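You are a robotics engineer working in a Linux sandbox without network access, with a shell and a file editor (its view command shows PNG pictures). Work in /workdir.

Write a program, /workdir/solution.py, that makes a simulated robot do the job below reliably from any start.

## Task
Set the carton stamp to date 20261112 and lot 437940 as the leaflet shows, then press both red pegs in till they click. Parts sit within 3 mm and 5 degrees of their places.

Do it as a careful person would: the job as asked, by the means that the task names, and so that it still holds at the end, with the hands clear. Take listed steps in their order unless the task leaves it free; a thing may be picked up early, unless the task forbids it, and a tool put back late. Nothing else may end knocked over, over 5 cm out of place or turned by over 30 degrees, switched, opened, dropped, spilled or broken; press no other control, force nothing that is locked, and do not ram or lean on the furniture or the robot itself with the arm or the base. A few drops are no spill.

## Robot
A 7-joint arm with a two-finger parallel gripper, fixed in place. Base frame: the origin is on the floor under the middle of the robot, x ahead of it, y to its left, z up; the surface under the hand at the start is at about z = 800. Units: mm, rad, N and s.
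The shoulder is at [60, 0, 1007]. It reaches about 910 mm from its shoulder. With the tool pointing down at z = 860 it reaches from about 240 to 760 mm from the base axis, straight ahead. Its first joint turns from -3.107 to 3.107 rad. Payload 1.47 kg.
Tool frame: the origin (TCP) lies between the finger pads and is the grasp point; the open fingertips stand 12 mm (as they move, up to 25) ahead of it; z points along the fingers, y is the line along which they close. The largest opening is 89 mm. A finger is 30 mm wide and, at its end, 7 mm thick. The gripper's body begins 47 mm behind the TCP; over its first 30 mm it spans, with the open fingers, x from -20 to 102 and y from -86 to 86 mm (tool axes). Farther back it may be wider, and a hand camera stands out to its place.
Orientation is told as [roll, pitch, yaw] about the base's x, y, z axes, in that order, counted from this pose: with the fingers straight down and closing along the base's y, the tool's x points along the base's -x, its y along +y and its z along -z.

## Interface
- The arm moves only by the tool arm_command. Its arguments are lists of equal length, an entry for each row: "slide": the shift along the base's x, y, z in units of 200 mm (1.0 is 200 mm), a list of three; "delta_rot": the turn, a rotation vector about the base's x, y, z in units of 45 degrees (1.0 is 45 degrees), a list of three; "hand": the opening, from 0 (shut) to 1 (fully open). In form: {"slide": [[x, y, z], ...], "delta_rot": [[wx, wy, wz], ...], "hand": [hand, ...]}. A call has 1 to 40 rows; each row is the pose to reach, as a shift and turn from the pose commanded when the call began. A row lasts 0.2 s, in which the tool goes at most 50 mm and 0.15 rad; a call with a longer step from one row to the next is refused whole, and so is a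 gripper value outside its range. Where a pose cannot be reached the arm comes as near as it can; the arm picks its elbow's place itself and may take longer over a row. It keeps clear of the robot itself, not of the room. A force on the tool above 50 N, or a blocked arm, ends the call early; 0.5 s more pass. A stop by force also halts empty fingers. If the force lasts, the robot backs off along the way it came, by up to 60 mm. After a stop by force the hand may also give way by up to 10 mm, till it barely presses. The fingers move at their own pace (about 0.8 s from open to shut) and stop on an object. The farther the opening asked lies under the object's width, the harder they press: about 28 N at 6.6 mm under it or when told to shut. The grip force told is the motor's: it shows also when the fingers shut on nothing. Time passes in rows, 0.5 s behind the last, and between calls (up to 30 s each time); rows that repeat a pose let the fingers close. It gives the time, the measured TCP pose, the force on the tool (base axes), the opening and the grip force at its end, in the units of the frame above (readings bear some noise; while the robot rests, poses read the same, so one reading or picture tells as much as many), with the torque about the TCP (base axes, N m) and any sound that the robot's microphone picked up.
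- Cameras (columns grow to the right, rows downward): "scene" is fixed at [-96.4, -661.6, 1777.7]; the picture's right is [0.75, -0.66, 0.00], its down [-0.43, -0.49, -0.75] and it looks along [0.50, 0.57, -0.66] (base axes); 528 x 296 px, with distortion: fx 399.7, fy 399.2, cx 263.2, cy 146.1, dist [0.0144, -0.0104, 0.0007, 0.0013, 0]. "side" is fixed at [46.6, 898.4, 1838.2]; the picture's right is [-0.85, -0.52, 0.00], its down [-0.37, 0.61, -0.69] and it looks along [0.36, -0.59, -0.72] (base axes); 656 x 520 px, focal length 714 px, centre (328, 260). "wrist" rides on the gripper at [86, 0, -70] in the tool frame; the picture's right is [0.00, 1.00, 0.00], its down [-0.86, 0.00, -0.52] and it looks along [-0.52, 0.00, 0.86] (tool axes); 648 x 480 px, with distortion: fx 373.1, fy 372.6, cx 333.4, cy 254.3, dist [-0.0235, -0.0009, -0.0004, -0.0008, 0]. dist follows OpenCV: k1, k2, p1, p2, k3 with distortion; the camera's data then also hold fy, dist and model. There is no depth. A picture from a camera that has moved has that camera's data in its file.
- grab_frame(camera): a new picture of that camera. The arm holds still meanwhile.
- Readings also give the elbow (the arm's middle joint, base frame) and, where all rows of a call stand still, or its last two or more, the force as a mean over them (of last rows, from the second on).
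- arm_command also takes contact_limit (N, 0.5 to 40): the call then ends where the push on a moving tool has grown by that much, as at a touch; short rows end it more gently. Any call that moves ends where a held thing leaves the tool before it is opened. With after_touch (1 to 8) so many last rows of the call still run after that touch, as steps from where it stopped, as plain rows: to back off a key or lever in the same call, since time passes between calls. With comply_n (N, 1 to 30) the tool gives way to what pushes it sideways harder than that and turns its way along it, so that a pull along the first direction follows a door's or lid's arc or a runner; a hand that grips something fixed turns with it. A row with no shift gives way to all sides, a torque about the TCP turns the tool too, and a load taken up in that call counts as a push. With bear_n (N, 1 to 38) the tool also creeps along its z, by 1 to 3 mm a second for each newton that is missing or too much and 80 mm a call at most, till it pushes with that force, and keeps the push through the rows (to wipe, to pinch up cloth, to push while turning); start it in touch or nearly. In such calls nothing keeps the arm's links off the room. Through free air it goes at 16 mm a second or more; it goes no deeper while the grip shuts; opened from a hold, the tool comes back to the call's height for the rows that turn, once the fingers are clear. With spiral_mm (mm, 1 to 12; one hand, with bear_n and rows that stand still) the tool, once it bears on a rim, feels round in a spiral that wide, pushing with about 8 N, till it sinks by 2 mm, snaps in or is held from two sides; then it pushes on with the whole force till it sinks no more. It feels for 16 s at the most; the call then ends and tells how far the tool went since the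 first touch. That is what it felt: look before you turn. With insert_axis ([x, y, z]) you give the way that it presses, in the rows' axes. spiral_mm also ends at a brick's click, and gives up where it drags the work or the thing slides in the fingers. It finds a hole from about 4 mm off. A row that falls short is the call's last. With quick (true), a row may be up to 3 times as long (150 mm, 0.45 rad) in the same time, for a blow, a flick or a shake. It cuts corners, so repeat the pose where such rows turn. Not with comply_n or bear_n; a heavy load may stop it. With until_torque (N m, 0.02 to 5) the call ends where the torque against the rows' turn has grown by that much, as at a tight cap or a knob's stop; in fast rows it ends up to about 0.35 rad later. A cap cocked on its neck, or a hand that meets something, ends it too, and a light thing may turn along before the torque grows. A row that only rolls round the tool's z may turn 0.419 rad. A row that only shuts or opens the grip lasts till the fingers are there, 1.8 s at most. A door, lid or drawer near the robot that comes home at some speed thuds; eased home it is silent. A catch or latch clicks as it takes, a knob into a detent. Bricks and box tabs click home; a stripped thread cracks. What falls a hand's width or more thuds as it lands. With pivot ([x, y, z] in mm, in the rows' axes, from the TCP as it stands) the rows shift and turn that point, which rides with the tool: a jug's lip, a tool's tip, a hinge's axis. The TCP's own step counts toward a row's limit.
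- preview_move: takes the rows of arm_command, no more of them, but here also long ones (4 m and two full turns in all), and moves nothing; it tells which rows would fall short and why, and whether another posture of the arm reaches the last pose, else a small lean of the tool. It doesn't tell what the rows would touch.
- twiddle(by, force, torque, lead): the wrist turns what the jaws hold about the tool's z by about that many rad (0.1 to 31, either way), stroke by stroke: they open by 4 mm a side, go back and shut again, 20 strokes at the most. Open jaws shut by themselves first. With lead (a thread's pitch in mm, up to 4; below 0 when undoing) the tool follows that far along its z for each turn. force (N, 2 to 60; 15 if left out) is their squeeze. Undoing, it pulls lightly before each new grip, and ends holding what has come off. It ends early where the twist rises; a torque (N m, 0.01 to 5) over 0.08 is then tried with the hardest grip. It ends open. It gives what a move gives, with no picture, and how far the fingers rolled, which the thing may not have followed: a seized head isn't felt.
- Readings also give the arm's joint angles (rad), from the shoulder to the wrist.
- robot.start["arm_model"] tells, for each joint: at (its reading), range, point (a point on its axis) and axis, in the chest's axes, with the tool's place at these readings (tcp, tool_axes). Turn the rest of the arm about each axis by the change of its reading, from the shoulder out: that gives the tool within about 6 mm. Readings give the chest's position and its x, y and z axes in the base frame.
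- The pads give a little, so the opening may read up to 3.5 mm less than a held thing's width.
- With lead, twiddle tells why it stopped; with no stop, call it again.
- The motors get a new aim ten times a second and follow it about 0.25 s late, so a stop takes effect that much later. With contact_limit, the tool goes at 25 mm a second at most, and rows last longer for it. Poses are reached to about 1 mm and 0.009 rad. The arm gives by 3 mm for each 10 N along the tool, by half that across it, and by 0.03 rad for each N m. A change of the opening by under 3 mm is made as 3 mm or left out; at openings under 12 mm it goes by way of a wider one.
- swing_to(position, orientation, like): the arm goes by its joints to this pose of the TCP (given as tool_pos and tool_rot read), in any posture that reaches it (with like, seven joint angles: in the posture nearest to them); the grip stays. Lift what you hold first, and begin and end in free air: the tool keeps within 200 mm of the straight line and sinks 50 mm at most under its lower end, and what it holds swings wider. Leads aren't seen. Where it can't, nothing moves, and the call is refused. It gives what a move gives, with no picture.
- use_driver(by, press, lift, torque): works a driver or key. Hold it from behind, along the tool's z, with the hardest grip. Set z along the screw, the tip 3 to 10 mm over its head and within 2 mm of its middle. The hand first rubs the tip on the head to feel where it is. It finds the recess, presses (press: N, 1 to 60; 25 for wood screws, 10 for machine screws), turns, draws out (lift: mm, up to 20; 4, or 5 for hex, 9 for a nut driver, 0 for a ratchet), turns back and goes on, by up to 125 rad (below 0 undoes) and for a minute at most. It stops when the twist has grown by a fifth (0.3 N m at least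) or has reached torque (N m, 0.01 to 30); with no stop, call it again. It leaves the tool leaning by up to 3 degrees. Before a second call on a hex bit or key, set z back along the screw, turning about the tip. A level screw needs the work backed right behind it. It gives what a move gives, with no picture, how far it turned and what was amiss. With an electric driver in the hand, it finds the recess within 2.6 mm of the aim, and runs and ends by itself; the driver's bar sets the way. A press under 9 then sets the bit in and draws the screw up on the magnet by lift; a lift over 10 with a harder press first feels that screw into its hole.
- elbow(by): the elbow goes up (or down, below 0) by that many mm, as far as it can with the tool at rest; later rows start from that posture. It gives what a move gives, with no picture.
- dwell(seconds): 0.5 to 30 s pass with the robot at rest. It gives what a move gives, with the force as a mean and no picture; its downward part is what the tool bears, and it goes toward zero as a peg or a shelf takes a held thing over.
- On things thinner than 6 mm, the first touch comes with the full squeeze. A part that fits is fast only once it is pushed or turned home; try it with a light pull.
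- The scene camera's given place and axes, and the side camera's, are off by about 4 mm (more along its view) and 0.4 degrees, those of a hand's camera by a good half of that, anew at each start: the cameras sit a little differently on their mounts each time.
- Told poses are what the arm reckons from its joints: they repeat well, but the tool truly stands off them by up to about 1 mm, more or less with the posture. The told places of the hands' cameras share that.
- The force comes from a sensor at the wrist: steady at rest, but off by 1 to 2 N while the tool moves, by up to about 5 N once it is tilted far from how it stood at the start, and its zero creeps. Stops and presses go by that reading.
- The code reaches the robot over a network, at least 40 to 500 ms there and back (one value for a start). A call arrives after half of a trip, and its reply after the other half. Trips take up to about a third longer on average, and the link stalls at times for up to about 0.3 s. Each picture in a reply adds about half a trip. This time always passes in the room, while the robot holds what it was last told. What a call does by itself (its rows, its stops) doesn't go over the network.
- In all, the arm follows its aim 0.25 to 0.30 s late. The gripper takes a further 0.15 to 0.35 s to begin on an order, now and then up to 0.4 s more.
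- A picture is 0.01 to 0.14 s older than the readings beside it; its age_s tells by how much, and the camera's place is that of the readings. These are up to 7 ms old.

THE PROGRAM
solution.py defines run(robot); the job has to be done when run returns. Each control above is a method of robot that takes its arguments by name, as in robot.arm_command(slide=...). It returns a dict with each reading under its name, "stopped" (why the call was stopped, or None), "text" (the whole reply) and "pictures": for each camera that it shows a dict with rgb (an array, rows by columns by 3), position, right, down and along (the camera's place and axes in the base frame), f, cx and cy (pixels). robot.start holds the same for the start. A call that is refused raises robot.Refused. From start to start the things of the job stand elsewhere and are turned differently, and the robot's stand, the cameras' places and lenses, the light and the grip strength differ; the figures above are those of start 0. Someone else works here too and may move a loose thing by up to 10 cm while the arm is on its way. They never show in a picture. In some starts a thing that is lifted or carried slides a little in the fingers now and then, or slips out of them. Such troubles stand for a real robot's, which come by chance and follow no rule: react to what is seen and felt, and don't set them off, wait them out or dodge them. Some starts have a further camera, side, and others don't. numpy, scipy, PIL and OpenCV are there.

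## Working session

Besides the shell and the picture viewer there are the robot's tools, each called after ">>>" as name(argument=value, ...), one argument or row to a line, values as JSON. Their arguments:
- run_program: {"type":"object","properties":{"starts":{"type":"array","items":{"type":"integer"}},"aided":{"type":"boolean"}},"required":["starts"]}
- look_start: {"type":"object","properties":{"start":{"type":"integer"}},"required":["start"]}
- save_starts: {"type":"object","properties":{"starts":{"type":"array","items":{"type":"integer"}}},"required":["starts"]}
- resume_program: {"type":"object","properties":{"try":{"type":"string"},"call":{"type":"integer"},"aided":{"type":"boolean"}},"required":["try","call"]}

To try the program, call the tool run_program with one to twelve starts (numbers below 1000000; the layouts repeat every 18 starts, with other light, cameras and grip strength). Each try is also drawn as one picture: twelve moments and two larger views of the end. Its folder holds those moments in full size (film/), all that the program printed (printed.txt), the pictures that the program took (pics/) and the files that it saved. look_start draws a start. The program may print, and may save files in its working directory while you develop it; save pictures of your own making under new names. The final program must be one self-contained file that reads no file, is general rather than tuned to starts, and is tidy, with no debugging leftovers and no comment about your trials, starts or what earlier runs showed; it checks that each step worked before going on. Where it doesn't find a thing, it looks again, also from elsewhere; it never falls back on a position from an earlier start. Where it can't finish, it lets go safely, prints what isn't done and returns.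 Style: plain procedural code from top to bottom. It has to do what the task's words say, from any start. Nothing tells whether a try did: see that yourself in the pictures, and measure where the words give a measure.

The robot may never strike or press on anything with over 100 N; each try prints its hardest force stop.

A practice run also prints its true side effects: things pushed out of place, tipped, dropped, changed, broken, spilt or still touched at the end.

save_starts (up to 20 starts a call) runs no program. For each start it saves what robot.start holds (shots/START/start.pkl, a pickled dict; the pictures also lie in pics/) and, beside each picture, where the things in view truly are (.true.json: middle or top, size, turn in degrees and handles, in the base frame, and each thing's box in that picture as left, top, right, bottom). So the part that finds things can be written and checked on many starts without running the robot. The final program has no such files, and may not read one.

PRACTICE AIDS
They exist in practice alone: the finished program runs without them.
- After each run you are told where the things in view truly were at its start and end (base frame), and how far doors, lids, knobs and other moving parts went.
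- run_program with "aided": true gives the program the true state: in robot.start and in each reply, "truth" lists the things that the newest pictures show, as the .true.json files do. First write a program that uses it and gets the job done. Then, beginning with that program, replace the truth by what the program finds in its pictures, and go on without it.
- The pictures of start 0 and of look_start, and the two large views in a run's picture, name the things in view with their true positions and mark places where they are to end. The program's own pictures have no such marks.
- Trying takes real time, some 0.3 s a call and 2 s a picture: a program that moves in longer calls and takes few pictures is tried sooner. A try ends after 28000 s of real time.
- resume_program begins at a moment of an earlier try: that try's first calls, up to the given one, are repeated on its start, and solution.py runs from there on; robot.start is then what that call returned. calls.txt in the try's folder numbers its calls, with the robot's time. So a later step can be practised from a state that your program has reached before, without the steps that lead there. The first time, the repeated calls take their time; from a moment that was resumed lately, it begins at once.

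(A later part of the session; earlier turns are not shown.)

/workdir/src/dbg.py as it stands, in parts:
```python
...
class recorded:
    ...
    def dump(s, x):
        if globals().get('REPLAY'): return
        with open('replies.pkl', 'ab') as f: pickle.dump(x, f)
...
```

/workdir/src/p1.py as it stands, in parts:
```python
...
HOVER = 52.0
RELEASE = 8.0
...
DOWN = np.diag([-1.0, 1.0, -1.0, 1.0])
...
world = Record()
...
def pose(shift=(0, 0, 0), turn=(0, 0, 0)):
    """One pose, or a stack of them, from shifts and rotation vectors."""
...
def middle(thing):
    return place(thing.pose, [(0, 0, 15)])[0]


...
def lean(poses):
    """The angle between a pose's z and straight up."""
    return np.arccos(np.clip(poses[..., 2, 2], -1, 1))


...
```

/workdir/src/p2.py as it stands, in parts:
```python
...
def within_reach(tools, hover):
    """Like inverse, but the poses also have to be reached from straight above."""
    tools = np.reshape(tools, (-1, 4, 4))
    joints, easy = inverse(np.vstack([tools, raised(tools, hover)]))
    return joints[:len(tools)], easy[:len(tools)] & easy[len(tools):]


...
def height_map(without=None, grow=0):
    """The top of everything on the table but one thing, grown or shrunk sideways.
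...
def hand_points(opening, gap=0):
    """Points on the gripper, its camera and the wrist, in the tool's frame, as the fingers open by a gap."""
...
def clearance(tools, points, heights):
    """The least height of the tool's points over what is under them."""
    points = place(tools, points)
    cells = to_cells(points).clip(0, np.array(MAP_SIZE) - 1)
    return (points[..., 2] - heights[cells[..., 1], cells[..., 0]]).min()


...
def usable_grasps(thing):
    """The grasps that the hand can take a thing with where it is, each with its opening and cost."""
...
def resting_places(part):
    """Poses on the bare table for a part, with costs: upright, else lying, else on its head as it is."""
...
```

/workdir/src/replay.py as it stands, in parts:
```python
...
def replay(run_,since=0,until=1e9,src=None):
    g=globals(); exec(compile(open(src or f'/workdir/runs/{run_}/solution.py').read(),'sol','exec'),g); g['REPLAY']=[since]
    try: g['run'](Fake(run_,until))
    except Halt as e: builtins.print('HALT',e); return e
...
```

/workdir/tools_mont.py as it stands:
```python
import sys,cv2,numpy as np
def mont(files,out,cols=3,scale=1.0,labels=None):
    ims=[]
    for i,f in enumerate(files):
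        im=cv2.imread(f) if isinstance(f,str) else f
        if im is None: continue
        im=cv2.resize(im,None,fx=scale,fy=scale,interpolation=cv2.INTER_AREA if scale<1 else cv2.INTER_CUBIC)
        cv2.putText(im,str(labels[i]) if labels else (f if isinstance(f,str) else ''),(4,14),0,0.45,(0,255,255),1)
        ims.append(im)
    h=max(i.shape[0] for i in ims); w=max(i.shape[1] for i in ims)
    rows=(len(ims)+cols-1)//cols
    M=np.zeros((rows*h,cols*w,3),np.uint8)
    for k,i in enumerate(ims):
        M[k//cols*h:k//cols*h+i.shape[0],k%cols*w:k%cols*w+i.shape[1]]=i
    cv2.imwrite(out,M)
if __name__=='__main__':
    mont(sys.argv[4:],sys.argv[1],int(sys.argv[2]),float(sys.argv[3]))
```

```bash
cd /workdir && cat src/p1.py | sed -n 1,330p
```

```text
"""Sets the carton stamp to its date and lot and locks both rows with the red pegs.

Poses are 4 x 4 matrices in the base frame; lengths are in mm and angles in rad.
The frame's x runs along its rows and its y away from its label. A part's origin
is the foot of its shank, its z points to its head and its y to the top of its digit.
"""
from itertools import product
from types import SimpleNamespace as Record

import cv2
import numpy as np
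from scipy.spatial.transform import Rotation

DATE = '20261112'
LOT = '437940'

TABLE = 800.0
PITCH = 24.0
DATE_ROW, LOT_ROW = 30.5, -25.5
SEAT = 5.0
RIM = 18.0
HOVER = 52.0
RELEASE = 8.0
PEG_TRAVEL = 7.0
SPARES = '58'
DOWN = np.diag([-1.0, 1.0, -1.0, 1.0])

# Shapes as boxes, each given by its lowest and its highest corner.
SHANK = [(-8.55, -12.5, 1.8), (8.55, 12.5, 13)]
LOT_BLOCK = [(-106, -39.5, 17.4), (-62, -11.5, 34)]
SHAPES = {
    'block': np.array([SHANK, [(-9.7, -13.8, 13.3), (9.7, 13.8, 28.8)]]),
    'peg': np.array([SHANK, [(-10, -14, 13), (10, 14, 20.7)], [(-6.5, -6.5, 20.7), (6.5, 6.5, 40)]]),
    'frame': np.array([[(-122, -59, 0), (122, 59, 17.4)], LOT_BLOCK]),
    'leaflet': np.array([[(-210, 0, z), (210, 20 + z / 2, z + 19)] for z in range(0, 300, 19)]),
    'carton': np.array([[(-255, -6, 0), (255, 680, 108)]]),
    'board': np.array([[(-90, -70, 0), (90, 70, 7.5)]]),
}
LEAFLET_LEAN = np.radians(30)

# Outlines of the raised digits in tenths of a millimetre; a second or third outline is a hole.
UNDERLINE = '-70,-122 70,-122 70,-102 -70,-102'
DIGITS = {
    '0': ['-9,118 -30,108 -42,96 -52,79 -62,44 -62,10 -58,-17 -44,-48 -17,-69 7,-72 34,-59 51,-34 '
          '59,-5 60,43 53,73 39,97 12,117', '-1,81 15,70 24,35 21,-12 4,-34 -16,-27 -26,8 -26,35 -16,71'],
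    '1': ['17,117 -17,117 -17,-74 17,-74'],
    '2': ['-43,109 -59,96 -59,53 -43,69 -28,80 -9,82 8,69 11,50 1,18 -64,-74 59,-74 59,-40 0,-40 '
          '34,11 46,58 39,86 22,107 7,114 -23,116'],
    '3': ['-17,119 -51,108 -51,76 -26,83 -2,81 10,67 8,53 -3,44 -25,40 -24,9 -1,6 12,-8 13,-23 -5,-40 '
          '-29,-38 -54,-26 -54,-61 -23,-73 9,-71 38,-50 49,-15 34,26 45,54 41,89 25,108'],
    '4': ['29,125 -67,10 -67,-15 9,-15 10,-74 46,-74 47,-16 65,-16 65,22 47,23 46,123'],
    '5': ['-44,119 -45,17 -19,18 1,13 14,2 17,-17 8,-31 -8,-40 -32,-38 -57,-25 -58,-60 -25,-73 11,-70 '
          '41,-48 52,-6 41,26 9,48 -11,52 -11,85 44,86 43,118'],
    '6': ['14,117 -12,99 -38,68 -52,43 -62,-6 -49,-49 -31,-65 -7,-72 32,-62 47,-47 55,-25 50,11 34,30 '
          '13,39 -12,41 2,65 33,92', '-21,3 -7,7 12,3 21,-11 17,-32 2,-40 -14,-37 -27,-10'],
    '7': ['66,115 -60,115 -60,83 12,82 -49,-60 -20,-74'],
    '8': ['-4,118 -36,106 -53,84 -58,60 -42,23 -62,-18 -47,-55 -19,-71 1,-74 37,-63 59,-31 59,-4 40,25 '
          '59,57 54,84 38,106', '-12,5 11,5 25,-15 14,-38 -5,-41 -22,-30 -26,-13',
          '-10,82 10,82 23,65 16,47 -3,41 -21,54'],
    '9': ['3,114 -35,103 -48,91 -58,50 -52,32 -36,12 9,-1 -1,-20 -36,-51 -14,-75 8,-59 38,-24 55,12 '
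          '60,43 56,69 44,92 33,104', '-21,72 -5,81 13,76 22,66 23,44 5,35 -12,38 -24,52'],
}

# Colours as ranges of log(R/G) and log(G/B), counted from the cream of the type blocks.
COLOURS = {
    'block': (-0.07, 0.09, -0.05, 0.13),
    'peg': (0.55, 4.0, -0.5, 0.5),
    'brass': (0.0, 0.4, 0.42, 1.2),
    'blue': (-3.0, -0.25, -3.0, -0.3),
    'wood': (0.25, 0.55, 0.1, 0.42),
    'card': (0.1, 0.28, 0.1, 0.35),
    'paper': (-0.07, 0.3, -0.09, 1.2),
}
BRASS = np.array([0.165, 0.575])

# The height map's corner, cell size and (columns, rows).
MAP_CORNER = np.array([-300.0, -1000.0])
MAP_CELL = 1.5
MAP_SIZE = (1060, 1330)

world = Record()


class Stuck(Exception):
    """The job can't go on."""


# ---------------------------------------------------------------- geometry

def pose(shift=(0, 0, 0), turn=(0, 0, 0)):
    """One pose, or a stack of them, from shifts and rotation vectors."""
    shift, turn = np.broadcast_arrays(np.asarray(shift, float), np.asarray(turn, float))
    result = np.zeros(shift.shape[:-1] + (4, 4))
    result[..., :3, :3] = Rotation.from_rotvec(turn.copy()).as_matrix()
    result[..., :3, 3] = shift
    result[..., 3, 3] = 1
    return result


def place(poses, points):
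    return np.asarray(points, float) @ np.swapaxes(poses[..., :3, :3], -1, -2) + poses[..., None, :3, 3]


def raised(poses, height):
    return pose((0, 0, height)) @ poses


def turn_between(start, end):
    return Rotation.from_matrix(end[..., :3, :3] @ np.swapaxes(start[..., :3, :3], -1, -2)).as_rotvec()


def length(vectors):
    return np.linalg.norm(vectors, axis=-1)


def corners(box):
    return np.array(list(product(*np.transpose(box))), float)


def middle(thing):
    return place(thing.pose, [(0, 0, 15)])[0]


def pocket_pose(pocket):
    return world.frame.pose @ pose(((pocket[1] - 4) * PITCH, pocket[0], SEAT))


def fingertip(opening):
    return np.interp(opening, [28, 36, 44, 60, 89], [25.1, 24.5, 23.6, 21, 12.4])


def lean(poses):
    """The angle between a pose's z and straight up."""
    return np.arccos(np.clip(poses[..., 2, 2], -1, 1))


def new_thing(kind, where, digit=None):
    return Record(kind=kind, pose=where, digit=digit, boxes=SHAPES[kind], known=True, sure=True,
                  examined=False, pocket=None, sightings=[], failures=0)


def doubt(part, point):
    """Keeps no more of a part than that it lies about at a point."""
    part.pose, part.boxes = pose(point - (0, 0, 15)), np.array([[(-19, -19, 0), (19, 19, 31)]])
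    part.known, part.sure, part.examined, part.digit, part.pocket = False, False, False, None, None


def things():
    return [thing for thing in (world.frame, world.leaflet) if thing] + world.parts


def loose_parts():
    return [part for part in world.parts if not part.pocket and part is not world.held]


def forget(part):
    world.parts = [other for other in world.parts if other is not part]


def outlines(digit):
    return [np.array([point.split(',') for point in text.split()], float) / 10
            for text in [UNDERLINE] + DIGITS[digit]]


def along_loop(points, spacing):
    """Points spread along a closed polygon, each with the direction of its side."""
    points = np.asarray(points, float)
    samples = []
    for start, end in zip(points, np.roll(points, -1, 0)):
        count = max(1, int(length(end - start) / spacing))
        for share in (np.arange(count) + 1) / (count + 1):
            samples.append(np.r_[start + share * (end - start), (end - start) / length(end - start)])
    return samples


def along_rectangle(x0, x1, y0, y1, z, spacing):
    return along_loop([(x0, y0, z), (x1, y0, z), (x1, y1, z), (x0, y1, z)], spacing)


def model_edges(kind, digit):
    """Points on the edges of a thing that show in pictures, with their directions."""
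    if (kind, digit) in world.edges:
        return world.edges[kind, digit]
    edges = []
    if kind == 'frame':
        edges += along_rectangle(-122, 122, -59, 59, 17.4, 5) + along_rectangle(-122, 122, -59, 59, 0.3, 8)
        edges += along_rectangle(-75.3, 75.3, -56.3, -43, 17.8, 5) + along_rectangle(-106, -62, -39.5, -11.5, 34, 5)
        for y, first in ((DATE_ROW, 0), (LOT_ROW, 2)):
            for x in (np.arange(first, 9) - 4) * PITCH:
                edges += along_rectangle(x - 9, x + 9, y - 13, y + 13, 17.4, 6)
    elif kind == 'leaflet':
        edges += along_loop([(-210, 0, 0), (210, 0, 0), (210, 0, 303), (-210, 0, 303)], 10)
    else:
        for (x0, y0, z0), (x1, y1, z1) in SHAPES[kind][:2]:
            edges += along_rectangle(x0, x1, y0, y1, z0, 3.2)
            edges += [np.r_[x, y, z, 0, 0, 1] for x in (x0, x1) for y in (y0, y1) for z in np.arange(z0 + 2, z1 - 1, 3)]
        edges += along_rectangle(x0, x1, y0, y1, z1, 3.2)
    if kind == 'peg':
        edges += along_loop([(7.5 * np.cos(a), 7.5 * np.sin(a), 39.4) for a in np.arange(0, 6.2, np.pi / 10)], 3)
    if digit:
        for outline in outlines(digit):
            edges += along_loop(np.c_[outline, np.full(len(outline), 29.6)], 2.5)
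    world.edges[kind, digit] = np.array(edges)
    return world.edges[kind, digit]


# ---------------------------------------------------------------- pictures

def make_view(picture, fingers=None):
    """An undistorted picture with its camera. Only the wrist's pictures have fingers."""
    lens = np.array([[picture['f'], 0, picture['cx']], [0, picture.get('fy', picture['f']), picture['cy']], [0, 0, 1]])
    rgb = np.ascontiguousarray(picture['rgb'])
    maps = cv2.initUndistortRectifyMap(lens, np.array(picture.get('dist', [0] * 5), float), None, lens,
                                       rgb.shape[1::-1], cv2.CV_32FC1)
    rgb = cv2.GaussianBlur(cv2.remap(rgb, *maps, cv2.INTER_CUBIC, borderMode=cv2.BORDER_REPLICATE), (0, 0), 0.6)
    axes = Rotation.from_matrix(np.c_[picture['right'], picture['down'], picture['along']])
    return Record(rgb=rgb, lens=lens, pose=pose(picture['position'], axes.as_rotvec()), fingers=fingers)


def finger_shape(tool, opening):
    tip, inner = fingertip(opening), opening / 2 - 1
    boxes = np.array([[(-15, inner, tip - 14), (15, inner + 8.5, tip)],
                      [(-15, inner, -25), (15, inner + 15, tip - 11)],
                      [(-18, inner, -32), (18, inner + 28, -12)],
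                      [(-18, inner, -55), (18, inner + 46, -28)]])
    return Record(pose=tool, boxes=np.vstack([boxes, np.sort(boxes * (1, -1, 1), axis=1)]))


def camera(view):
    return view.pose @ world.camera_error if view.fingers else view.pose


def projection(view):
    return view.lens @ np.linalg.inv(camera(view))[:3]


def project(view, points):
    matrix = projection(view)
    seen = points @ matrix[:, :3].T + matrix[:, 3]
    return np.where(seen[..., 2:] > 10, seen[..., :2] / np.maximum(seen[..., 2:], 10), -1e4)


def in_picture(view, pixels, margin):
    return ((pixels > margin) & (pixels < np.array(view.rgb.shape[1::-1]) - 1 - margin)).all(-1)


def pixel_on_level(view, pixel, level):
    eye = camera(view)
    ray = eye[:3, :3] @ np.linalg.solve(view.lens, np.r_[pixel, 1])
    return eye[:3, 3] + ray * (level - eye[2, 3]) / min(ray[2], -0.05)


def flatten(view, image, plane, cell, size):
    """Resamples an image of the view onto a grid in the x-y plane of a pose."""
    warp = projection(view) @ plane[:, [0, 1, 3]] @ np.diag([cell, cell, 1])
    return cv2.warpPerspective(image, warp, size, flags=cv2.INTER_LINEAR | cv2.WARP_INVERSE_MAP)


def well_seen(view, corner, cell, count):
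    """The cells of a level grid that the view looks down on steeply enough."""
    x, y, z = camera(view)[:3, 3] - corner
    steps = np.arange(count) * cell
    return np.hypot(steps - x, steps[:, None] - y) < 1.35 * z


def silhouette(view, shapes, grow):
    mask = np.zeros(view.rgb.shape[:2], np.uint8)
    for shape in shapes:
        for box in shape.boxes:
            points = corners(box + [[-grow], [grow]])
            points = (points[:, None, None] * 2 + points[:, None] + points).reshape(-1, 3) / 4
            pixels = project(view, place(shape.pose, points))
            pixels = pixels[pixels[:, 0] != -1e4]
            if len(pixels) > 2:
                cv2.fillConvexPoly(mask, cv2.convexHull(pixels.round().astype(np.int32)), 1)
    return mask


def hidden(view, points):
    """Which points lie behind a known thing or a finger."""
    result = np.zeros(len(points), bool)
    for shape in [thing for thing in things() if thing.known] + [view.fingers]:
        local = place(np.linalg.inv(shape.pose), np.vstack([points, camera(view)[:3, 3]]))
        start, ray = local[:-1], local[-1] - local[:-1] + 1e-9
        near = (shape.boxes[:, None, 0] + 0.2 - start) / ray
        far = (shape.boxes[:, None, 1] - 0.2 - start) / ray
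        result |= (np.minimum(near, far).max(2).clip(0) < np.maximum(near, far).min(2).clip(None, 1)).any(0)
    return result


def chroma(rgb):
    logs = np.log(rgb.astype(np.float32) + 2)
    return logs[..., :2] - logs[..., 1:]


def colour_mask(view, colour):
    ratios = chroma(cv2.GaussianBlur(view.rgb, (0, 0), 0.7)) - world.cream.astype(np.float32)
    red_low, red_high, yellow_low, yellow_high = COLOURS[colour]
    mask = cv2.inRange(ratios, (red_low, yellow_low), (red_high, yellow_high)) > 0
    mask &= (view.rgb.max(2) > 28) & (view.rgb[..., 2] < 251)
    return cv2.morphologyEx(mask.astype(np.uint8), cv2.MORPH_OPEN, np.ones((3, 3), np.uint8))


def disc(radius):
    return cv2.getStructuringElement(cv2.MORPH_ELLIPSE, (2 * int(radius) + 1,) * 2)


def blobs(mask, least):
    count, _, stats, centres = cv2.connectedComponentsWithStats(mask)
    return [(centres[i], stats[i, 4]) for i in range(1, count) if stats[i, 4] >= least]


# ---------------------------------------------------------------- fitting shapes to pictures

def gather_evidence(probes, views):
    """Pairs each probe (points, colour, weight) with a map of each view that is high on that colour."""
    evidence = []
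    for view in views:
        clear = 1.0 - silhouette(view, [view.fingers] if view.fingers else [], 1.5)
        for points, colour, weight in probes:
            mask = cv2.morphologyEx(colour_mask(view, colour), cv2.MORPH_CLOSE, disc(3))
            image = cv2.GaussianBlur(weight * (2.0 * mask - 1) * clear, (0, 0), 1.5)
            evidence.append((view, points, image.astype(np.float32)))
    return evidence


def climb(poses, evidence, steps, keep):
    """Moves many guessed poses about till their probe points show the right colours; best first."""
    def score(guesses):
        return sum(cv2.remap(image, project(view, place(guesses, points)).astype(np.float32), None,
```

```bash
cd /workdir && cat src/off.py; cat src/replay.py; cat src/dbg.py; sed -n 1,60p src/t4.py
```

```text
import sys,os; sys.path.insert(0,'/workdir')
os.environ['OMP_NUM_THREADS']='1'; os.environ['OPENBLAS_NUM_THREADS']='1'
import glob,pickle,json,time
from dv import load,save
for f in ('p1','p2','p3'):
    if os.path.exists(f'/workdir/src/{f}.py'): exec(compile(open(f'/workdir/src/{f}.py').read(),f,'exec'))
def reset():
    world.__dict__.update(frame=None,leaflet=None,parts=[],bare=[],furniture=[],held=None,edges={},camera_error=np.eye(4),cream=np.array([0,0.07]),random=np.random.default_rng(0),shoulder=np.array([60,0,1007.]))
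    world.templates=digit_templates()
def load007(r):
    d=f'runs/007_start{r}'; L=pickle.load(open(d+'/log.pkl','rb')); fs=sorted(glob.glob(d+'/pics/*wrist.png'))[1:]
    V=[]
    for l,f in zip(L['log'],fs):
        v=make_view(load(f),finger_shape(l['tool'],l['w'])); v.tag=l['tag']; v.f=f; V.append(v)
    return V,L['truth']
def yawof(T): return np.degrees(np.arctan2(T[1,0],T[0,0]))
def tiltof(T): return np.degrees(np.arccos(np.clip(T[2,2],-1,1)))
def overlay(v,ths,s=1,crop=None,half=60):
    im=cv2.resize(v.rgb,None,fx=s,fy=s,interpolation=cv2.INTER_CUBIC)
    for t in ths:
        if t.known:
            P=place(t.pose,model_edges(t.kind,t.digit)[:,:3]); uv=project(v,P[~hidden(v,P)])
            for u in uv: cv2.circle(im,tuple(np.round((u+.5)*s-.5).astype(int).tolist()),1 if s>2 else 0,(0,255,0),-1)
        else:
            u=project(v,middle(t)); cv2.circle(im,tuple(np.round(u*s).astype(int).tolist()),20*s,(255,0,255),1)
    if crop is not None:
        h=half*s; c=(project(v,np.array(crop,float))*s).astype(int).clip(h,np.array(im.shape[1::-1])-h); im=im[c[1]-h:c[1]+h,c[0]-h:c[0]+h]
    return np.ascontiguousarray(im[:,:,::-1])
def log(*a): print(*a)
"""exec this; replay(run, since, until) reruns the program on recorded replies till it diverges or the clock passes until."""
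import sys,os,glob,pickle; sys.path.insert(0,'/workdir')
os.environ['OMP_NUM_THREADS']='1'; os.environ['OPENBLAS_NUM_THREADS']='1'
import cv2, numpy as np
from tools_mont import mont
def loadall(f):
    out=[]
    with open(f,'rb') as h:
        while True:
            try: out.append(pickle.load(h))
            except EOFError: return out
def pics(run): return sorted(glob.glob(f'/workdir/runs/{run}/pics/*wrist.png'),key=lambda f:int(f.split('/')[-1].split('_')[0]))
class Halt(BaseException): pass
class Fake:
    class Refused(Exception): pass
    def __init__(s,run,until):
        L=loadall(f'/workdir/runs/{run}/replies.pkl'); s.start=L[0]; s.L=L[1:]; s.p=pics(run)[1:]; s.until=until
    def __getattr__(s,name):
        def call(**k):
            if not s.L: raise Halt('end')
            n,k0,r=s.L.pop(0)
            if n!=name: raise Halt(f'diverged at {r.get("clock")}: {name} vs {n}')
            if name=='grab_frame': r['pictures']['wrist']['rgb']=cv2.imread(s.p.pop(0))[:,:,::-1].copy()
            elif r['clock']>s.until: raise Halt('until')
            return r
        return call
def replay(run_,since=0,until=1e9,src=None):
    g=globals(); exec(compile(open(src or f'/workdir/runs/{run_}/solution.py').read(),'sol','exec'),g); g['REPLAY']=[since]
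    try: g['run'](Fake(run_,until))
    except Halt as e: builtins.print('HALT',e); return e
def overlay(v,ths,s=1,crop=None,half=60):
    im=cv2.resize(v.rgb,None,fx=s,fy=s,interpolation=cv2.INTER_CUBIC)
    for t in ths:
        if t.known:
            P=place(t.pose,model_edges(t.kind,t.digit)[:,:3]); uv=project(v,P[~hidden(v,P)])
            for u in uv: cv2.circle(im,tuple(np.round((u+.5)*s-.5).astype(int).tolist()),1 if s>2 else 0,(0,255,0),-1)
        else:
            u=project(v,middle(t)); cv2.circle(im,tuple(np.round(u*s).astype(int).tolist()),20*s,(255,0,255),1)
    if crop is not None:
        h=half*s; c=(project(v,np.array(crop,float))*s).astype(int).clip(h,np.array(im.shape[1::-1])-h); im=im[c[1]-h:c[1]+h,c[0]-h:c[0]+h]
    return np.ascontiguousarray(im[:,:,::-1])


import builtins, time, pickle
CAP = [1150]
def log(*a):
    line = f"{world.reply['clock']:.0f}s L{getattr(world, 'looks', 0)} " + ' '.join(str(x) for x in a)
    if globals().get('REPLAY'): return builtins.print(line[:200]) if world.reply['clock'] >= REPLAY[0] else None
    with open('trace.txt', 'a') as f: f.write(line + '\n')
def print(*a):
    if a[0] in ('find_frame', 'leaflet', 'carton', 'board', 'gone', 'identify'): log(*a)
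    else: builtins.print(*a)
def extra_text():
    keys = ('clock', 'tool_', 'force', 'torque', 'grip_', 'grasp_', 'joint', 'elbow', 'chest')
    return [l for l in world.reply['text'].split('\n') if not l.startswith(keys)]
def keep(tag, **k):
    if globals().get('REPLAY'): return
    with open('keep.pkl', 'ab') as f: pickle.dump(dict(k, tag=tag, look=world.looks, error=world.camera_error, frame=world.frame.pose, cream=world.cream, width=world.reply['grip_width']), f)
class recorded:
    def __init__(s, robot):
        s.robot, s.start, s.Refused = robot, robot.start, robot.Refused
        s.dump(dict(robot.start))
    def dump(s, x):
        if globals().get('REPLAY'): return
        with open('replies.pkl', 'ab') as f: pickle.dump(x, f)
    def __getattr__(s, name):
        def call(**k):
            if world.reply['clock'] > CAP[0] and not world.held:
                CAP[0] = 1e9
                raise Stuck('debug time cap')
            r = getattr(s.robot, name)(**k)
            s.dump((name, k, {key: ({c: {a: b for a, b in p.items() if a != 'rgb'} for c, p in v.items()} if key == 'pictures' else v) for key, v in r.items()}))
            return r
        return call
exec(open('/workdir/src/off.py').read())
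def log(*a): print(*a)
for r in map(int,sys.argv[1:]):
    st=pickle.load(open(f'shots/{r%18}/start.pkl','rb')); begin(Record(start=st))
    V,truth=load007(r); sv=[v for v in V if v.tag=='survey']; fv=[v for v in V if v.tag=='frame']
    import builtins; print=lambda *a:None
    world.frame=new_thing('frame',find_frame(sv)); balance_colours(sv); refine(world.frame,sv+fv,(5,5,0,0,0,0.03),(9,7,5,4,3,2,1.5),calibrate=True); find_furniture(sv); notice(sv+fv)
    for tag in sorted({v.tag for v in V if v.tag[:4]=='part'}):
        t=truth[int(tag[4:])]; p=min(world.parts,key=lambda p:length(middle(p)-t['centre'])); identify(p,[v for v in V if v.tag==tag])
    feet = [middle(part) for part in world.parts if part.known] + list(place(world.frame.pose, corners(SHAPES['frame'][0])))
    world.worktop = cv2.convexHull(np.float32(feet)[:, :2].copy())
    print=builtins.print; o=[]; t0=time.time()
    pk=[(DATE_ROW,i) for i in range(9)]+[(LOT_ROW,i) for i in range(2,9)]
    reach=pockets_in_reach((0,0,0),pk)
    if not reach: world.frame.pose=pose((-33,0,0))@world.frame.pose; print('drag',pockets_in_reach((0,0,0),pk),len(usable_grasps(world.frame)))
    D=lambda T:round(np.degrees(lean(T@DOWN)))
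    for p in world.parts:
        if not p.known or (p.digit or '?') in SPARES: continue
        G=usable_grasps(p); plan=None
        if lean(p.pose)<.7: plan=choose(p,[g for g in G if g.lengthwise],pocket_targets(p,(DATE_ROW,3)),[0],.15)
        if plan: o.append(f'{p.digit}:{D(p.pose@plan.grasp.pose)}/{D(plan.target@plan.grasp.pose)}/{plan.grasp.opening:.0f}')
        else:
            plan=choose(p,G,*resting_places(p))
            o.append(f'[{p.digit or p.kind} r{length(middle(p)[:2]-[60,0]):.0f} n{len(G)} '+(f'{D(p.pose@plan.grasp.pose)}/{D(plan.target@plan.grasp.pose)}/{plan.grasp.opening:.0f} to {np.degrees(lean(plan.target)):.0f}]' if plan else 'NONE]'))
    print(r,' '.join(o),round(time.time()-t0,1),[round(p.share,2) for p in world.parts if p.known and not p.sure], len(viewpoints(middle(world.frame),235,4)))
```

```bash
cd /workdir && cat src/p1.py | sed -n 330,690p
```

```text
        return sum(cv2.remap(image, project(view, place(guesses, points)).astype(np.float32), None,
                             cv2.INTER_LINEAR).mean(1) for view, points, image in evidence)

    scores = score(poses)
    for turn in range(100):
        best = np.argsort(-scores)[:max(keep, int(400 * 0.96 ** turn))]
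        poses, scores = poses[best], scores[best]
        jumps = world.random.normal(size=(len(poses), 6)) * steps * 0.978 ** turn
        tried = pose(poses[:, :3, 3] + jumps[:, :3], jumps[:, 3:]) @ pose(-poses[:, :3, 3]) @ poses
        tried_scores = score(tried)
        better = tried_scores > scores
        poses[better], scores[better] = tried[better], tried_scores[better]
    best = np.argsort(-scores)
    return poses[best], scores[best]


def find_edges(view, thing, reach):
    """For each visible edge point: its normal in the picture, the edge found along it, its strength."""
    edges = model_edges(thing.kind, thing.digit)
    points = place(thing.pose, edges[:, :3])
    pixels = project(view, points)
    along = project(view, place(thing.pose, edges[:, :3] + edges[:, 3:])) - pixels
    visible = in_picture(view, pixels, 3 + reach) & (length(along) > 0.2) & ~hidden(view, points)
    if not visible.any():
        return np.zeros((0, 3)), np.zeros((0, 2)), np.zeros(0), np.zeros(0)
    pixels, along = pixels[visible], along[visible] / length(along[visible])[:, None]
    normal = along[:, ::-1] * (-1, 1)
    offsets = np.arange(-reach - 1, reach + 1.01, 0.5)
    profile = 0.0
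    for side in (-1.2, 0, 1.2):
        grid = pixels[:, None] + offsets[:, None] * normal[:, None] + side * along[:, None]
        profile = profile + cv2.remap(view.rgb, grid.astype(np.float32), None, cv2.INTER_LINEAR) / 3
    slope = length(profile[:, 2:] - profile[:, :-2])
    offsets = offsets[2:-2]
    peaks = (slope[:, 1:-1] >= slope[:, 2:]) & (slope[:, 1:-1] > slope[:, :-2])
    best = (peaks * np.sqrt(slope[:, 1:-1]) * np.exp(-(offsets / reach) ** 2)).argmax(1)
    rows = np.arange(len(best))
    before, at, after = slope[rows, best], slope[rows, best + 1], slope[rows, best + 2]
    found = offsets[best] + 0.25 * np.clip((before - after) / (before - 2 * at + after - 1e-6), -1, 1)
    strength = peaks[rows, best] * np.clip((at - 3) / 10, 0, 1)
    return edges[visible, :3], normal, (normal * pixels).sum(1) + found, strength


def refine(thing, views, spread, reaches, axes=np.eye(4), calibrate=False):
    """Fits a thing's edges to the views and returns the share of them that is found there.

    spread tells how far the pose may be off along and about the given axes. With
    calibrate, the wrist camera's seat on its mount is fitted too.
    """
    pivot = pose(middle(thing)) @ pose(-axes[:3, 3]) @ axes
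    relative = np.linalg.inv(pivot) @ thing.pose
    error = world.camera_error
    spread = np.r_[spread, np.array([3, 3, 3, 0.01, 0.01, 0.01]) * calibrate]
    free = np.diag(spread)[spread > 0]
    state = np.zeros(len(free))

    def misses(state):
        change = state @ free
        thing.pose = pivot @ pose(change[:3], change[3:6]) @ relative
        world.camera_error = error @ pose(change[6:9], change[9:])
        return np.concatenate([(project(view, place(thing.pose, points)) * normal).sum(1) - target
                               for view, (points, normal, target, _) in zip(views, found)])

    for reach in reaches:
        found = [find_edges(view, thing, reach) for view in views]
        strength = np.concatenate([edges[3] for edges in found])
        now = misses(state)
        slopes = np.stack([(misses(state + 0.01 * step) - now) / 0.01 for step in np.eye(len(state))], 1)
        change = np.zeros(len(state))
        for _ in range(5):
            weight = 0.5 * strength / (1 + ((now + slopes @ change) / (0.2 + reach / 4)) ** 2)
            change = -np.linalg.solve(slopes.T * weight @ slopes + np.eye(len(state)), slopes.T * weight @ now + state)
        state = state + change
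        now = misses(state)
    return (strength * (abs(now) < 0.9)).sum() / max(len(now), 20)


# ---------------------------------------------------------------- reading digits

def digit_templates():
    """Each digit's face at every 10 degrees, as normalised rows over a 35 mm square."""
    grid = np.stack(np.meshgrid(np.arange(35) - 17.0, np.arange(35) - 17.0), -1)
    faces, masks = [], []
    for digit in DIGITS:
        face = np.ones((500, 500), np.float32)
        for index, outline in enumerate(outlines(digit)):
            cv2.fillPoly(face, [np.round(outline * 10 + 250).astype(np.int32)], float(index > 1))
        face = cv2.GaussianBlur(face, (0, 0), 8)
        for angle in np.radians(np.arange(0, 360, 10)):
            local = grid @ pose(turn=(0, 0, angle))[:2, :2]
            mask = (abs(local) < (9, 13.5)).all(-1).ravel()
            values = cv2.remap(face, (local * 10 + 250).astype(np.float32), None, cv2.INTER_LINEAR).ravel()
            values = (values - values[mask].mean()) * mask
            faces.append(values / length(values))
            masks.append(mask)
    return np.array(faces, np.float32), np.array(masks[:36], np.float32)


def match_digits(windows):
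    """Correlation of 35 mm windows with every digit at every angle."""
    faces, masks = world.templates
    windows = windows.reshape(len(windows), -1).astype(np.float32)
    count = masks.sum(1)
    spread = np.sqrt(np.maximum(windows ** 2 @ masks.T - (windows @ masks.T) ** 2 / count, 25 * count))
    return (windows @ faces.T).reshape(-1, 10, 36) / spread[:, None]


def standing_blocks(view):
    """Black digits that face up in a view, as (digit, yaw, middle of the face); the red ones are feet."""
    corner = pixel_on_level(view, view.lens[:2, 2], TABLE + 29.5) - (450, 450, 0)
    placed = [thing for thing in things() if thing.pocket or thing is world.held or thing is world.leaflet]
    cream = colour_mask(view, 'block') * (1 - silhouette(view, [view.fingers] + placed, 1))
    cream, red, grey = [flatten(view, image, pose(corner), 1, (900, 900))
                        for image in (255 * cream, 255 * colour_mask(view, 'peg'), view.rgb[..., 0])]
    ink = (grey < 0.6 * cv2.dilate(grey, np.ones((7, 7), np.uint8))).astype(np.float32)
    cream = cv2.morphologyEx(cream, cv2.MORPH_CLOSE, np.ones((7, 7), np.uint8))
    likely = (cv2.blur(cream, (17, 17)) > 200) & (cv2.blur(ink, (13, 13)) > 0.17) & (cv2.blur(red, (13, 13)) < 12)
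    likely &= well_seen(view, corner, 1, 900)
    rows, columns = np.nonzero(likely[17:-17, 17:-17])
    if not len(rows):
        return []
    windows = np.lib.stride_tricks.sliding_window_view(grey, (35, 35))
    scores = np.vstack([match_digits(windows[rows[i:i + 2000], columns[i:i + 2000]]).reshape(-1, 360)
                        for i in range(0, len(rows), 2000)])
    best, result = scores.max(1), []
    while best.max() > 0.72:
        i = best.argmax()
        digit, angle = divmod(scores[i].argmax(), 36)
        result.append((str(digit), np.radians(10 * angle), corner + (columns[i] + 17, rows[i] + 17, 0)))
        best[np.hypot(rows - rows[i], columns - columns[i]) < 16] = 0
    return result


def face_reading(part, views):
    """The digit on a part's head in the views that face it: (digit, turned by half a turn, score)."""
    scores = []
    face = part.pose @ pose((0, 0, 29.5))
    for view in views:
        sight = camera(view)[:3, 3] - face[:3, 3]
        points = place(face, list(product((-6, 0, 6), (-10, 0, 10), [0])))
        clear = in_picture(view, project(view, points), 3) & ~hidden(view, points)
        if sight @ face[:3, 2] > 0.35 * length(sight) and clear.all():
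            grey = flatten(view, view.rgb[..., 1], face @ pose((-19, -19, 0)), 1, (39, 39))
            windows = np.lib.stride_tricks.sliding_window_view(grey, (35, 35)).reshape(-1, 35, 35)
            scores.append(match_digits(windows)[:, :, ::18].max(0))
    if not scores:
        return None, False, 0.0
    scores = np.mean(scores, 0)
    digit, turned = divmod(scores.argmax(), 2)
    return str(digit), bool(turned), scores.max()


# ---------------------------------------------------------------- finding things

def find_frame(views):
    """The frame's rough pose, from its blue LOT block and its brass; None where it doesn't show."""
    lot = np.mean(LOT_BLOCK, 0)
    guesses = [pose(pixel_on_level(view, centre, TABLE + lot[2]), (0, 0, yaw)) @ pose(-lot)
               for view in views
               for centre, _ in blobs(cv2.morphologyEx(colour_mask(view, 'blue'), cv2.MORPH_CLOSE, disc(3)), 12)
               for yaw in np.arange(0, 6.2, np.pi / 18)]
    guesses = [guess for guess in guesses if length(guess[:2, 3]) < 1100]
    if not guesses:
        return None
    brass = [(x, y, RIM) for x in np.linspace(-116, 116, 13) for y in (2, 53)]
    brass += [(x, y, RIM) for x in (-116, 116) for y in (-53, -35, -15, 15, 35)]
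    around = np.array(along_rectangle(-134, 134, -71, 71, 9, 20))[:, :3]
    blue = list(product((-102, -84, -66), (-36, -15), [34]))
    probes = [(brass, 'brass', 1.0), (around, 'brass', -1.0), (blue, 'blue', 0.5)]
    poses, scores = climb(np.array(guesses), gather_evidence(probes, views), (5, 5, 0, 0, 0, 0.06), 20)
    print('find_frame', poses[0][:2, 3].round(), scores[0].round(2), len(views))  #D
    return poses[0] if scores[0] > 0.7 else None


def balance_colours(views):
    points = place(world.frame.pose, [(x, y, RIM) for x in range(-100, 101, 10) for y in (0, 5, 52)])
    samples = []
    for view in views:
        pixels = project(view, points)
        columns, rows = pixels[in_picture(view, pixels, 2) & ~hidden(view, points)].round().astype(int).T
        samples += list(chroma(view.rgb[rows, columns]))
    world.cream = np.median(samples, 0) - BRASS


def find_furniture(views):
    """Finds what the hand has to keep clear of: the leaflet, the nearer carton and the two boards."""
    def guesses(reaches, yaws):
        return np.array([pose(world.shoulder * (1, 1, 0), (0, 0, bearing)) @ pose((reach, 0, TABLE), (0, 0, yaw))
                         for reach in reaches for bearing in np.arange(-1.2, 2.2, 50 / reach) for yaw in yaws])

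    def best(poses, colour, inside, around):
        evidence = gather_evidence([(inside, colour, 1.0), (around, colour, -1.0)], views)
        return climb(poses, evidence, (16, 16, 0, 0, 0, 0.07), 40)

    poses, scores = best(
        guesses(range(560, 1050, 45), np.arange(-2.4, -0.7, 0.2)) @ pose(turn=(-LEAFLET_LEAN, 0, 0)), 'paper',
        [(x, 0, 8) for x in range(-200, 201, 25)] + list(product((-200, 200), [0], range(30, 200, 25))),
        [(x, -12, -7) for x in range(-200, 201, 25)] + list(product((-222, 222), [0], range(5, 175, 25))))
    print('leaflet', poses[0][:2, 3].round(), scores[0].round(2))  #D
    if scores[0] > 1.5:
        world.leaflet = new_thing('leaflet', poses[0])
        refine(world.leaflet, views, (8, 8, 0, 0, 0, 0.04), (9, 6, 4, 3))
    poses, scores = best(
        guesses(range(500, 1050, 55), np.arange(-1.6, 1.7, 0.25)), 'card',
        list(product(range(-235, 236, 47), [2], (12, 90))) + list(product((-235, 235), range(20, 200, 30), [100])),
        list(product(range(-235, 236, 25), [-12], [0])) + list(product((-258, 258), range(0, 200, 30), [100])))
    print('carton', poses[0][:2, 3].round(), scores[0].round(2))  #D
    world.furniture = [new_thing('carton', poses[0])] if scores[0] > 1.0 else []
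    spread = guesses(range(300, 950, 50), np.arange(0, 3.1, 0.35))
    for _ in range(2):
        poses, scores = best(spread, 'wood', np.array(along_rectangle(-86, 86, -66, 66, 6, 15))[:, :3],
                             np.array(along_rectangle(-94, 94, -74, 74, 3, 15))[:, :3])
        print('board', poses[0][:2, 3].round(), scores[0].round(2))  #D
        if scores[0] > 1.5:
            world.furniture.append(new_thing('board', poses[0]))
        spread = spread[length(spread[:, :2, 3] - poses[0][:2, 3]) > 250]


def coloured_share(part, view, mask):
    """How much of a part shows its colour where it should be; None where the view can't tell."""
    points = place(part.pose, list(product((-6, 0, 6), (-9, 0, 9), (8, 17))))
    pixels = project(view, points)
    others = [view.fingers] + [thing for thing in things() if thing is not part and thing.kind != 'frame']
    if not in_picture(view, pixels, 12).all():
        return None
    columns, rows = pixels.round().astype(int).T
    clear = silhouette(view, others, 1)[rows, columns] == 0
    return mask[rows, columns][clear].mean() if clear.mean() > 0.6 else None


def crossing(sightings):
    """The point nearest to the lines of sight (view, point), and the widest miss."""
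    across, aims = [np.diag([0, 0, 0.002])], [sightings[-1][1]]
    for view, point in sightings:
        ray = point - camera(view)[:3, 3]
        across.append(np.eye(3) - np.outer(ray, ray) / (ray @ ray))
        aims.append(point)
    centre = np.linalg.solve(sum(across), sum(a @ b for a, b in zip(across, aims)))
    return centre, max(length(a @ (centre - b)) for a, b in zip(across, aims))


def fit_share(thing, view):
    """How well a thing fits a view where it is thought to be; it is left there."""
    before = thing.pose
    share = refine(thing, [view], (1, 1, 0, 0, 0, 0.03), (3, 2, 1.5))
    thing.pose = before
    return share


def note_standing_blocks(view):
    for digit, yaw, face in standing_blocks(view):
        tops = [place(part.pose, [(0, 0, 29.5 if part.known else 15)])[0] for part in world.parts]
        near = [part for part, top in zip(world.parts, tops) if part.kind == 'block'
                and length(pixel_on_level(view, project(view, top), face[2]) - face) < (14 if part.known else 24)]
        if any(part.pocket or part is world.held or part.examined and fit_share(part, view) > 0.45 for part in near):
            continue
        block = new_thing('block', pose(face, (0, 0, yaw)) @ pose((0, 0, -29.5)), digit)
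        block.sightings = [(view, face)]
        same = [part for part in near if part.digit == digit and length(turn_between(part.pose, block.pose)) < 0.5]
        if same:
            top, miss = crossing(same[0].sightings[-3:] + block.sightings)
            if miss < 2.5:
                block.sightings = same[0].sightings[-3:] + block.sightings
                block.pose = pose(top, (0, 0, yaw)) @ pose((0, 0, -29.5))
        others = [part for part in world.parts if all(part is not other for other in near)]
        before, world.parts = world.parts, others + [block]
        spread = (2, 2, 2, 0.05, 0.05, 0.15) if len(block.sightings) > 1 else (2, 2, 0, 0, 0, 0.15)
        share = refine(block, [seen for seen, _ in block.sightings], spread, (3, 2.5, 2, 1.5))
        block.sure = share > 0.56 and lean(block.pose) < 0.09
        block.share = share  #D
        if share < 0.45:
            world.parts = before
        elif same:
            vars(same[0]).update(vars(block), failures=same[0].failures)
            world.parts = others + same[:1]


def note_other_parts(view, masks):
    """Adds what has a part's colour but is no known part; it has yet to be examined."""
    explained = silhouette(view, [view.fingers] + [thing for thing in things() if thing.kind != 'frame'], 3)
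    label = Record(pose=world.frame.pose, boxes=np.array([[(-76, -57, 17), (76, -42, 18)], LOT_BLOCK]))
    reflection = Record(pose=raised(world.frame.pose, -RIM), boxes=world.frame.boxes[:1])
    explained |= silhouette(view, [label], 2) | (silhouette(view, [reflection], 1) > silhouette(view, [world.frame], 0))
    corner = pixel_on_level(view, view.lens[:2, 2], TABLE + 14) - (450, 450, 0)
    for kind, mask in masks.items():
        patches = cv2.morphologyEx(flatten(view, mask * (1 - explained), pose(corner), 1.5, (600, 600)),
                                   cv2.MORPH_CLOSE, disc(2))
        patches = cv2.morphologyEx(patches * well_seen(view, corner, 1.5, 600), cv2.MORPH_OPEN, disc(4))
        for centre, area in blobs(patches, 130):
            point = corner + np.r_[1.5 * centre, 0]
            taken = [middle(part) for part in world.parts if not part.known] + world.bare
            fresh = all(length(other - point) > 28 for other in taken)
            if fresh and area < 1800 and in_picture(view, project(view, point), 20) and 250 < length(point[:2]) < 1000:
                world.parts.append(new_thing(kind, None))
                doubt(world.parts[-1], point)
                log('new', kind, point.round(), area)  #D


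def notice(views):
    """Brings the list of loose parts up to date with new pictures."""
    masks = [{kind: cv2.morphologyEx(colour_mask(view, kind), cv2.MORPH_CLOSE, disc(3)) for kind in ('block', 'peg')}
             for view in views]
    for view in views:
        note_standing_blocks(view)
    for view, mask in zip(views, masks):
        note_other_parts(view, mask)
    for part in loose_parts():
        shares = [coloured_share(part, view, mask[part.kind]) for view, mask in zip(views, masks)]
        shares = [share for share in shares if share is not None]
        if shares and np.mean(shares[-2:]) < (0.35 if part.known else 0.15):
            print('gone', part.kind, part.digit, middle(part).round(), np.round(shares, 2))  #D
            forget(part)


def identify(part, views):
    """Finds the pose of a part that may lie any way from close views of it; False if none fits."""
    centre = middle(part)
    sightings = []
    for view in views:
        others = [view.fingers] + [thing for thing in things() if thing is not part and thing.kind != 'frame']
        mask = cv2.morphologyEx(colour_mask(view, part.kind), cv2.MORPH_CLOSE, disc(5))
        mask = cv2.morphologyEx(mask * (1 - silhouette(view, others, 0.5)), cv2.MORPH_OPEN, disc(5))
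        points = [pixel_on_level(view, pixel, centre[2]) for pixel, _ in blobs(mask, 400)]
        sightings += [(view, point) for point in sorted(points, key=lambda p: length(p - centre))[:1]
                      if length(point - centre) < 45]
    if len(sightings) < 2:
        return False
    centre = crossing(sightings)[0]
    part.boxes, part.digit, part.known, part.sightings = SHAPES[part.kind], None, True, []
    half = np.array([0, 0, 15 if part.kind == 'block' else 17.5])
    inner = np.vstack([corners(box + [[1.3], [-1.3]]) for box in part.boxes]) - half
    probes = gather_evidence([(inner, part.kind, 1.0)], views)
    starts = []
    for rest in np.pi / 2 * np.array([(0, 0, 0), (2, 0, 0), (1, 0, 0), (0, 1, 0)]):
        guesses = pose(centre, np.outer(np.arange(0, 6.28, np.pi / 36), (0, 0, 1))) @ pose(turn=rest)
        level = climb(guesses, probes, (1.5, 1.5, 1.5, 0, 0, 0.08), 20)[0]
        leaning = climb(level, probes, (1, 1, 1, 0.12, 0.12, 0.08), 20)[0]
        for found in (level[0], leaning[0]):
            for flip in range(2 if part.kind == 'block' else 1):
                starts.append(found @ pose(turn=(flip * np.pi, 0, 0)) @ pose(-half))
    results = []
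    for part.pose in starts:
        quality = refine(part, views, (3, 3, 3, 0.15, 0.15, 0.15), (6, 4, 3, 2, 1.5))
        reading = face_reading(part, views) if part.kind == 'block' else (None, False, 0.0)
        results.append((quality + 0.3 * max(0, reading[2] - 0.5), quality, part.pose, reading))
    _, quality, part.pose, (digit, turned, score) = max(results, key=lambda result: result[0])
    print('identify', part.kind, digit, round(score, 2), np.round(sorted([r[0] for r in results])[::-1][:5], 2), middle(part).round(1), part.pose[2, :3].round(2))  #D
    if score > 0.75:
        part.digit, part.pose = digit, part.pose @ pose(turn=(0, 0, np.pi * turned))
        refine(part, views, (1, 1, 1, 0.05, 0.05, 0.05), (2, 1.5))
    part.sure = part.examined = quality > 0.42
    return part.sure
```

```bash
cd /workdir && cat > src/t13.py <<'EOF'
exec(open('/workdir/src/replay.py').read())
e=replay(sys.argv[1],1e9,float(sys.argv[2]))
print=builtins.print
p=[q for q in world.parts if q.kind=='peg' and q.sure][0]
print(middle(p),p.pose.round(2), world.held is p)
world.held=None
G=usable_grasps(p); D=lambda T:round(np.degrees(lean(T@DOWN)))
from collections import Counter
print(len(G),Counter((D(p.pose@g.pose),D(g.pose),g.lengthwise) for g in G))
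T,c=resting_places(p); print(len(T),T[::24,:2,3])
up=T[np.array(c)<9]
for g in G:
    if D(g.pose)<64:
        tools=up@g.pose; j,e=within_reach(tools,HOVER); h=height_map(p)
        cl=np.array([clearance(t,hand_points(g.width,RELEASE),h) for t in tools])
        print(D(p.pose@g.pose),D(g.pose),e.sum(),(cl>.3).sum(),(e&(cl>.3)).sum(),cl.max().round(1))
pickle.dump({k:v for k,v in vars(world).items() if k not in('robot',)},open('/tmp/w_'+sys.argv[1]+'.pkl','wb'))
EOF
time python3 src/t13.py 011_start12 900
```

```text
HALT until
[560.54035509  80.33228137 810.28931621] [[ 0.0000e+00  1.6000e-01 -9.9000e-01  5.7536e+02]
 [-0.0000e+00 -9.9000e-01 -1.6000e-01  8.2670e+01]
 [-1.0000e+00  0.0000e+00 -0.0000e+00  8.1031e+02]
 [ 0.0000e+00  0.0000e+00  0.0000e+00  1.0000e+00]] False
46 Counter({(0, 90, True): 15, (10, 100, True): 12, (10, 80, True): 11, (20, 110, True): 6, (30, 120, True): 2})
384 [[560.  80.]
 [560.  50.]
 [560. 110.]
 [590.  50.]
 [590.  80.]
 [560.  20.]
 [590.  20.]
 [590. 110.]
 [590. -10.]
 [560. -10.]
 [530.  80.]
 [560. -40.]
 [530. 110.]
 [590. -40.]
 [530.  50.]
 [560. -70.]]
real	0m50.799s
user	0m51.995s
sys	0m0.579s
```

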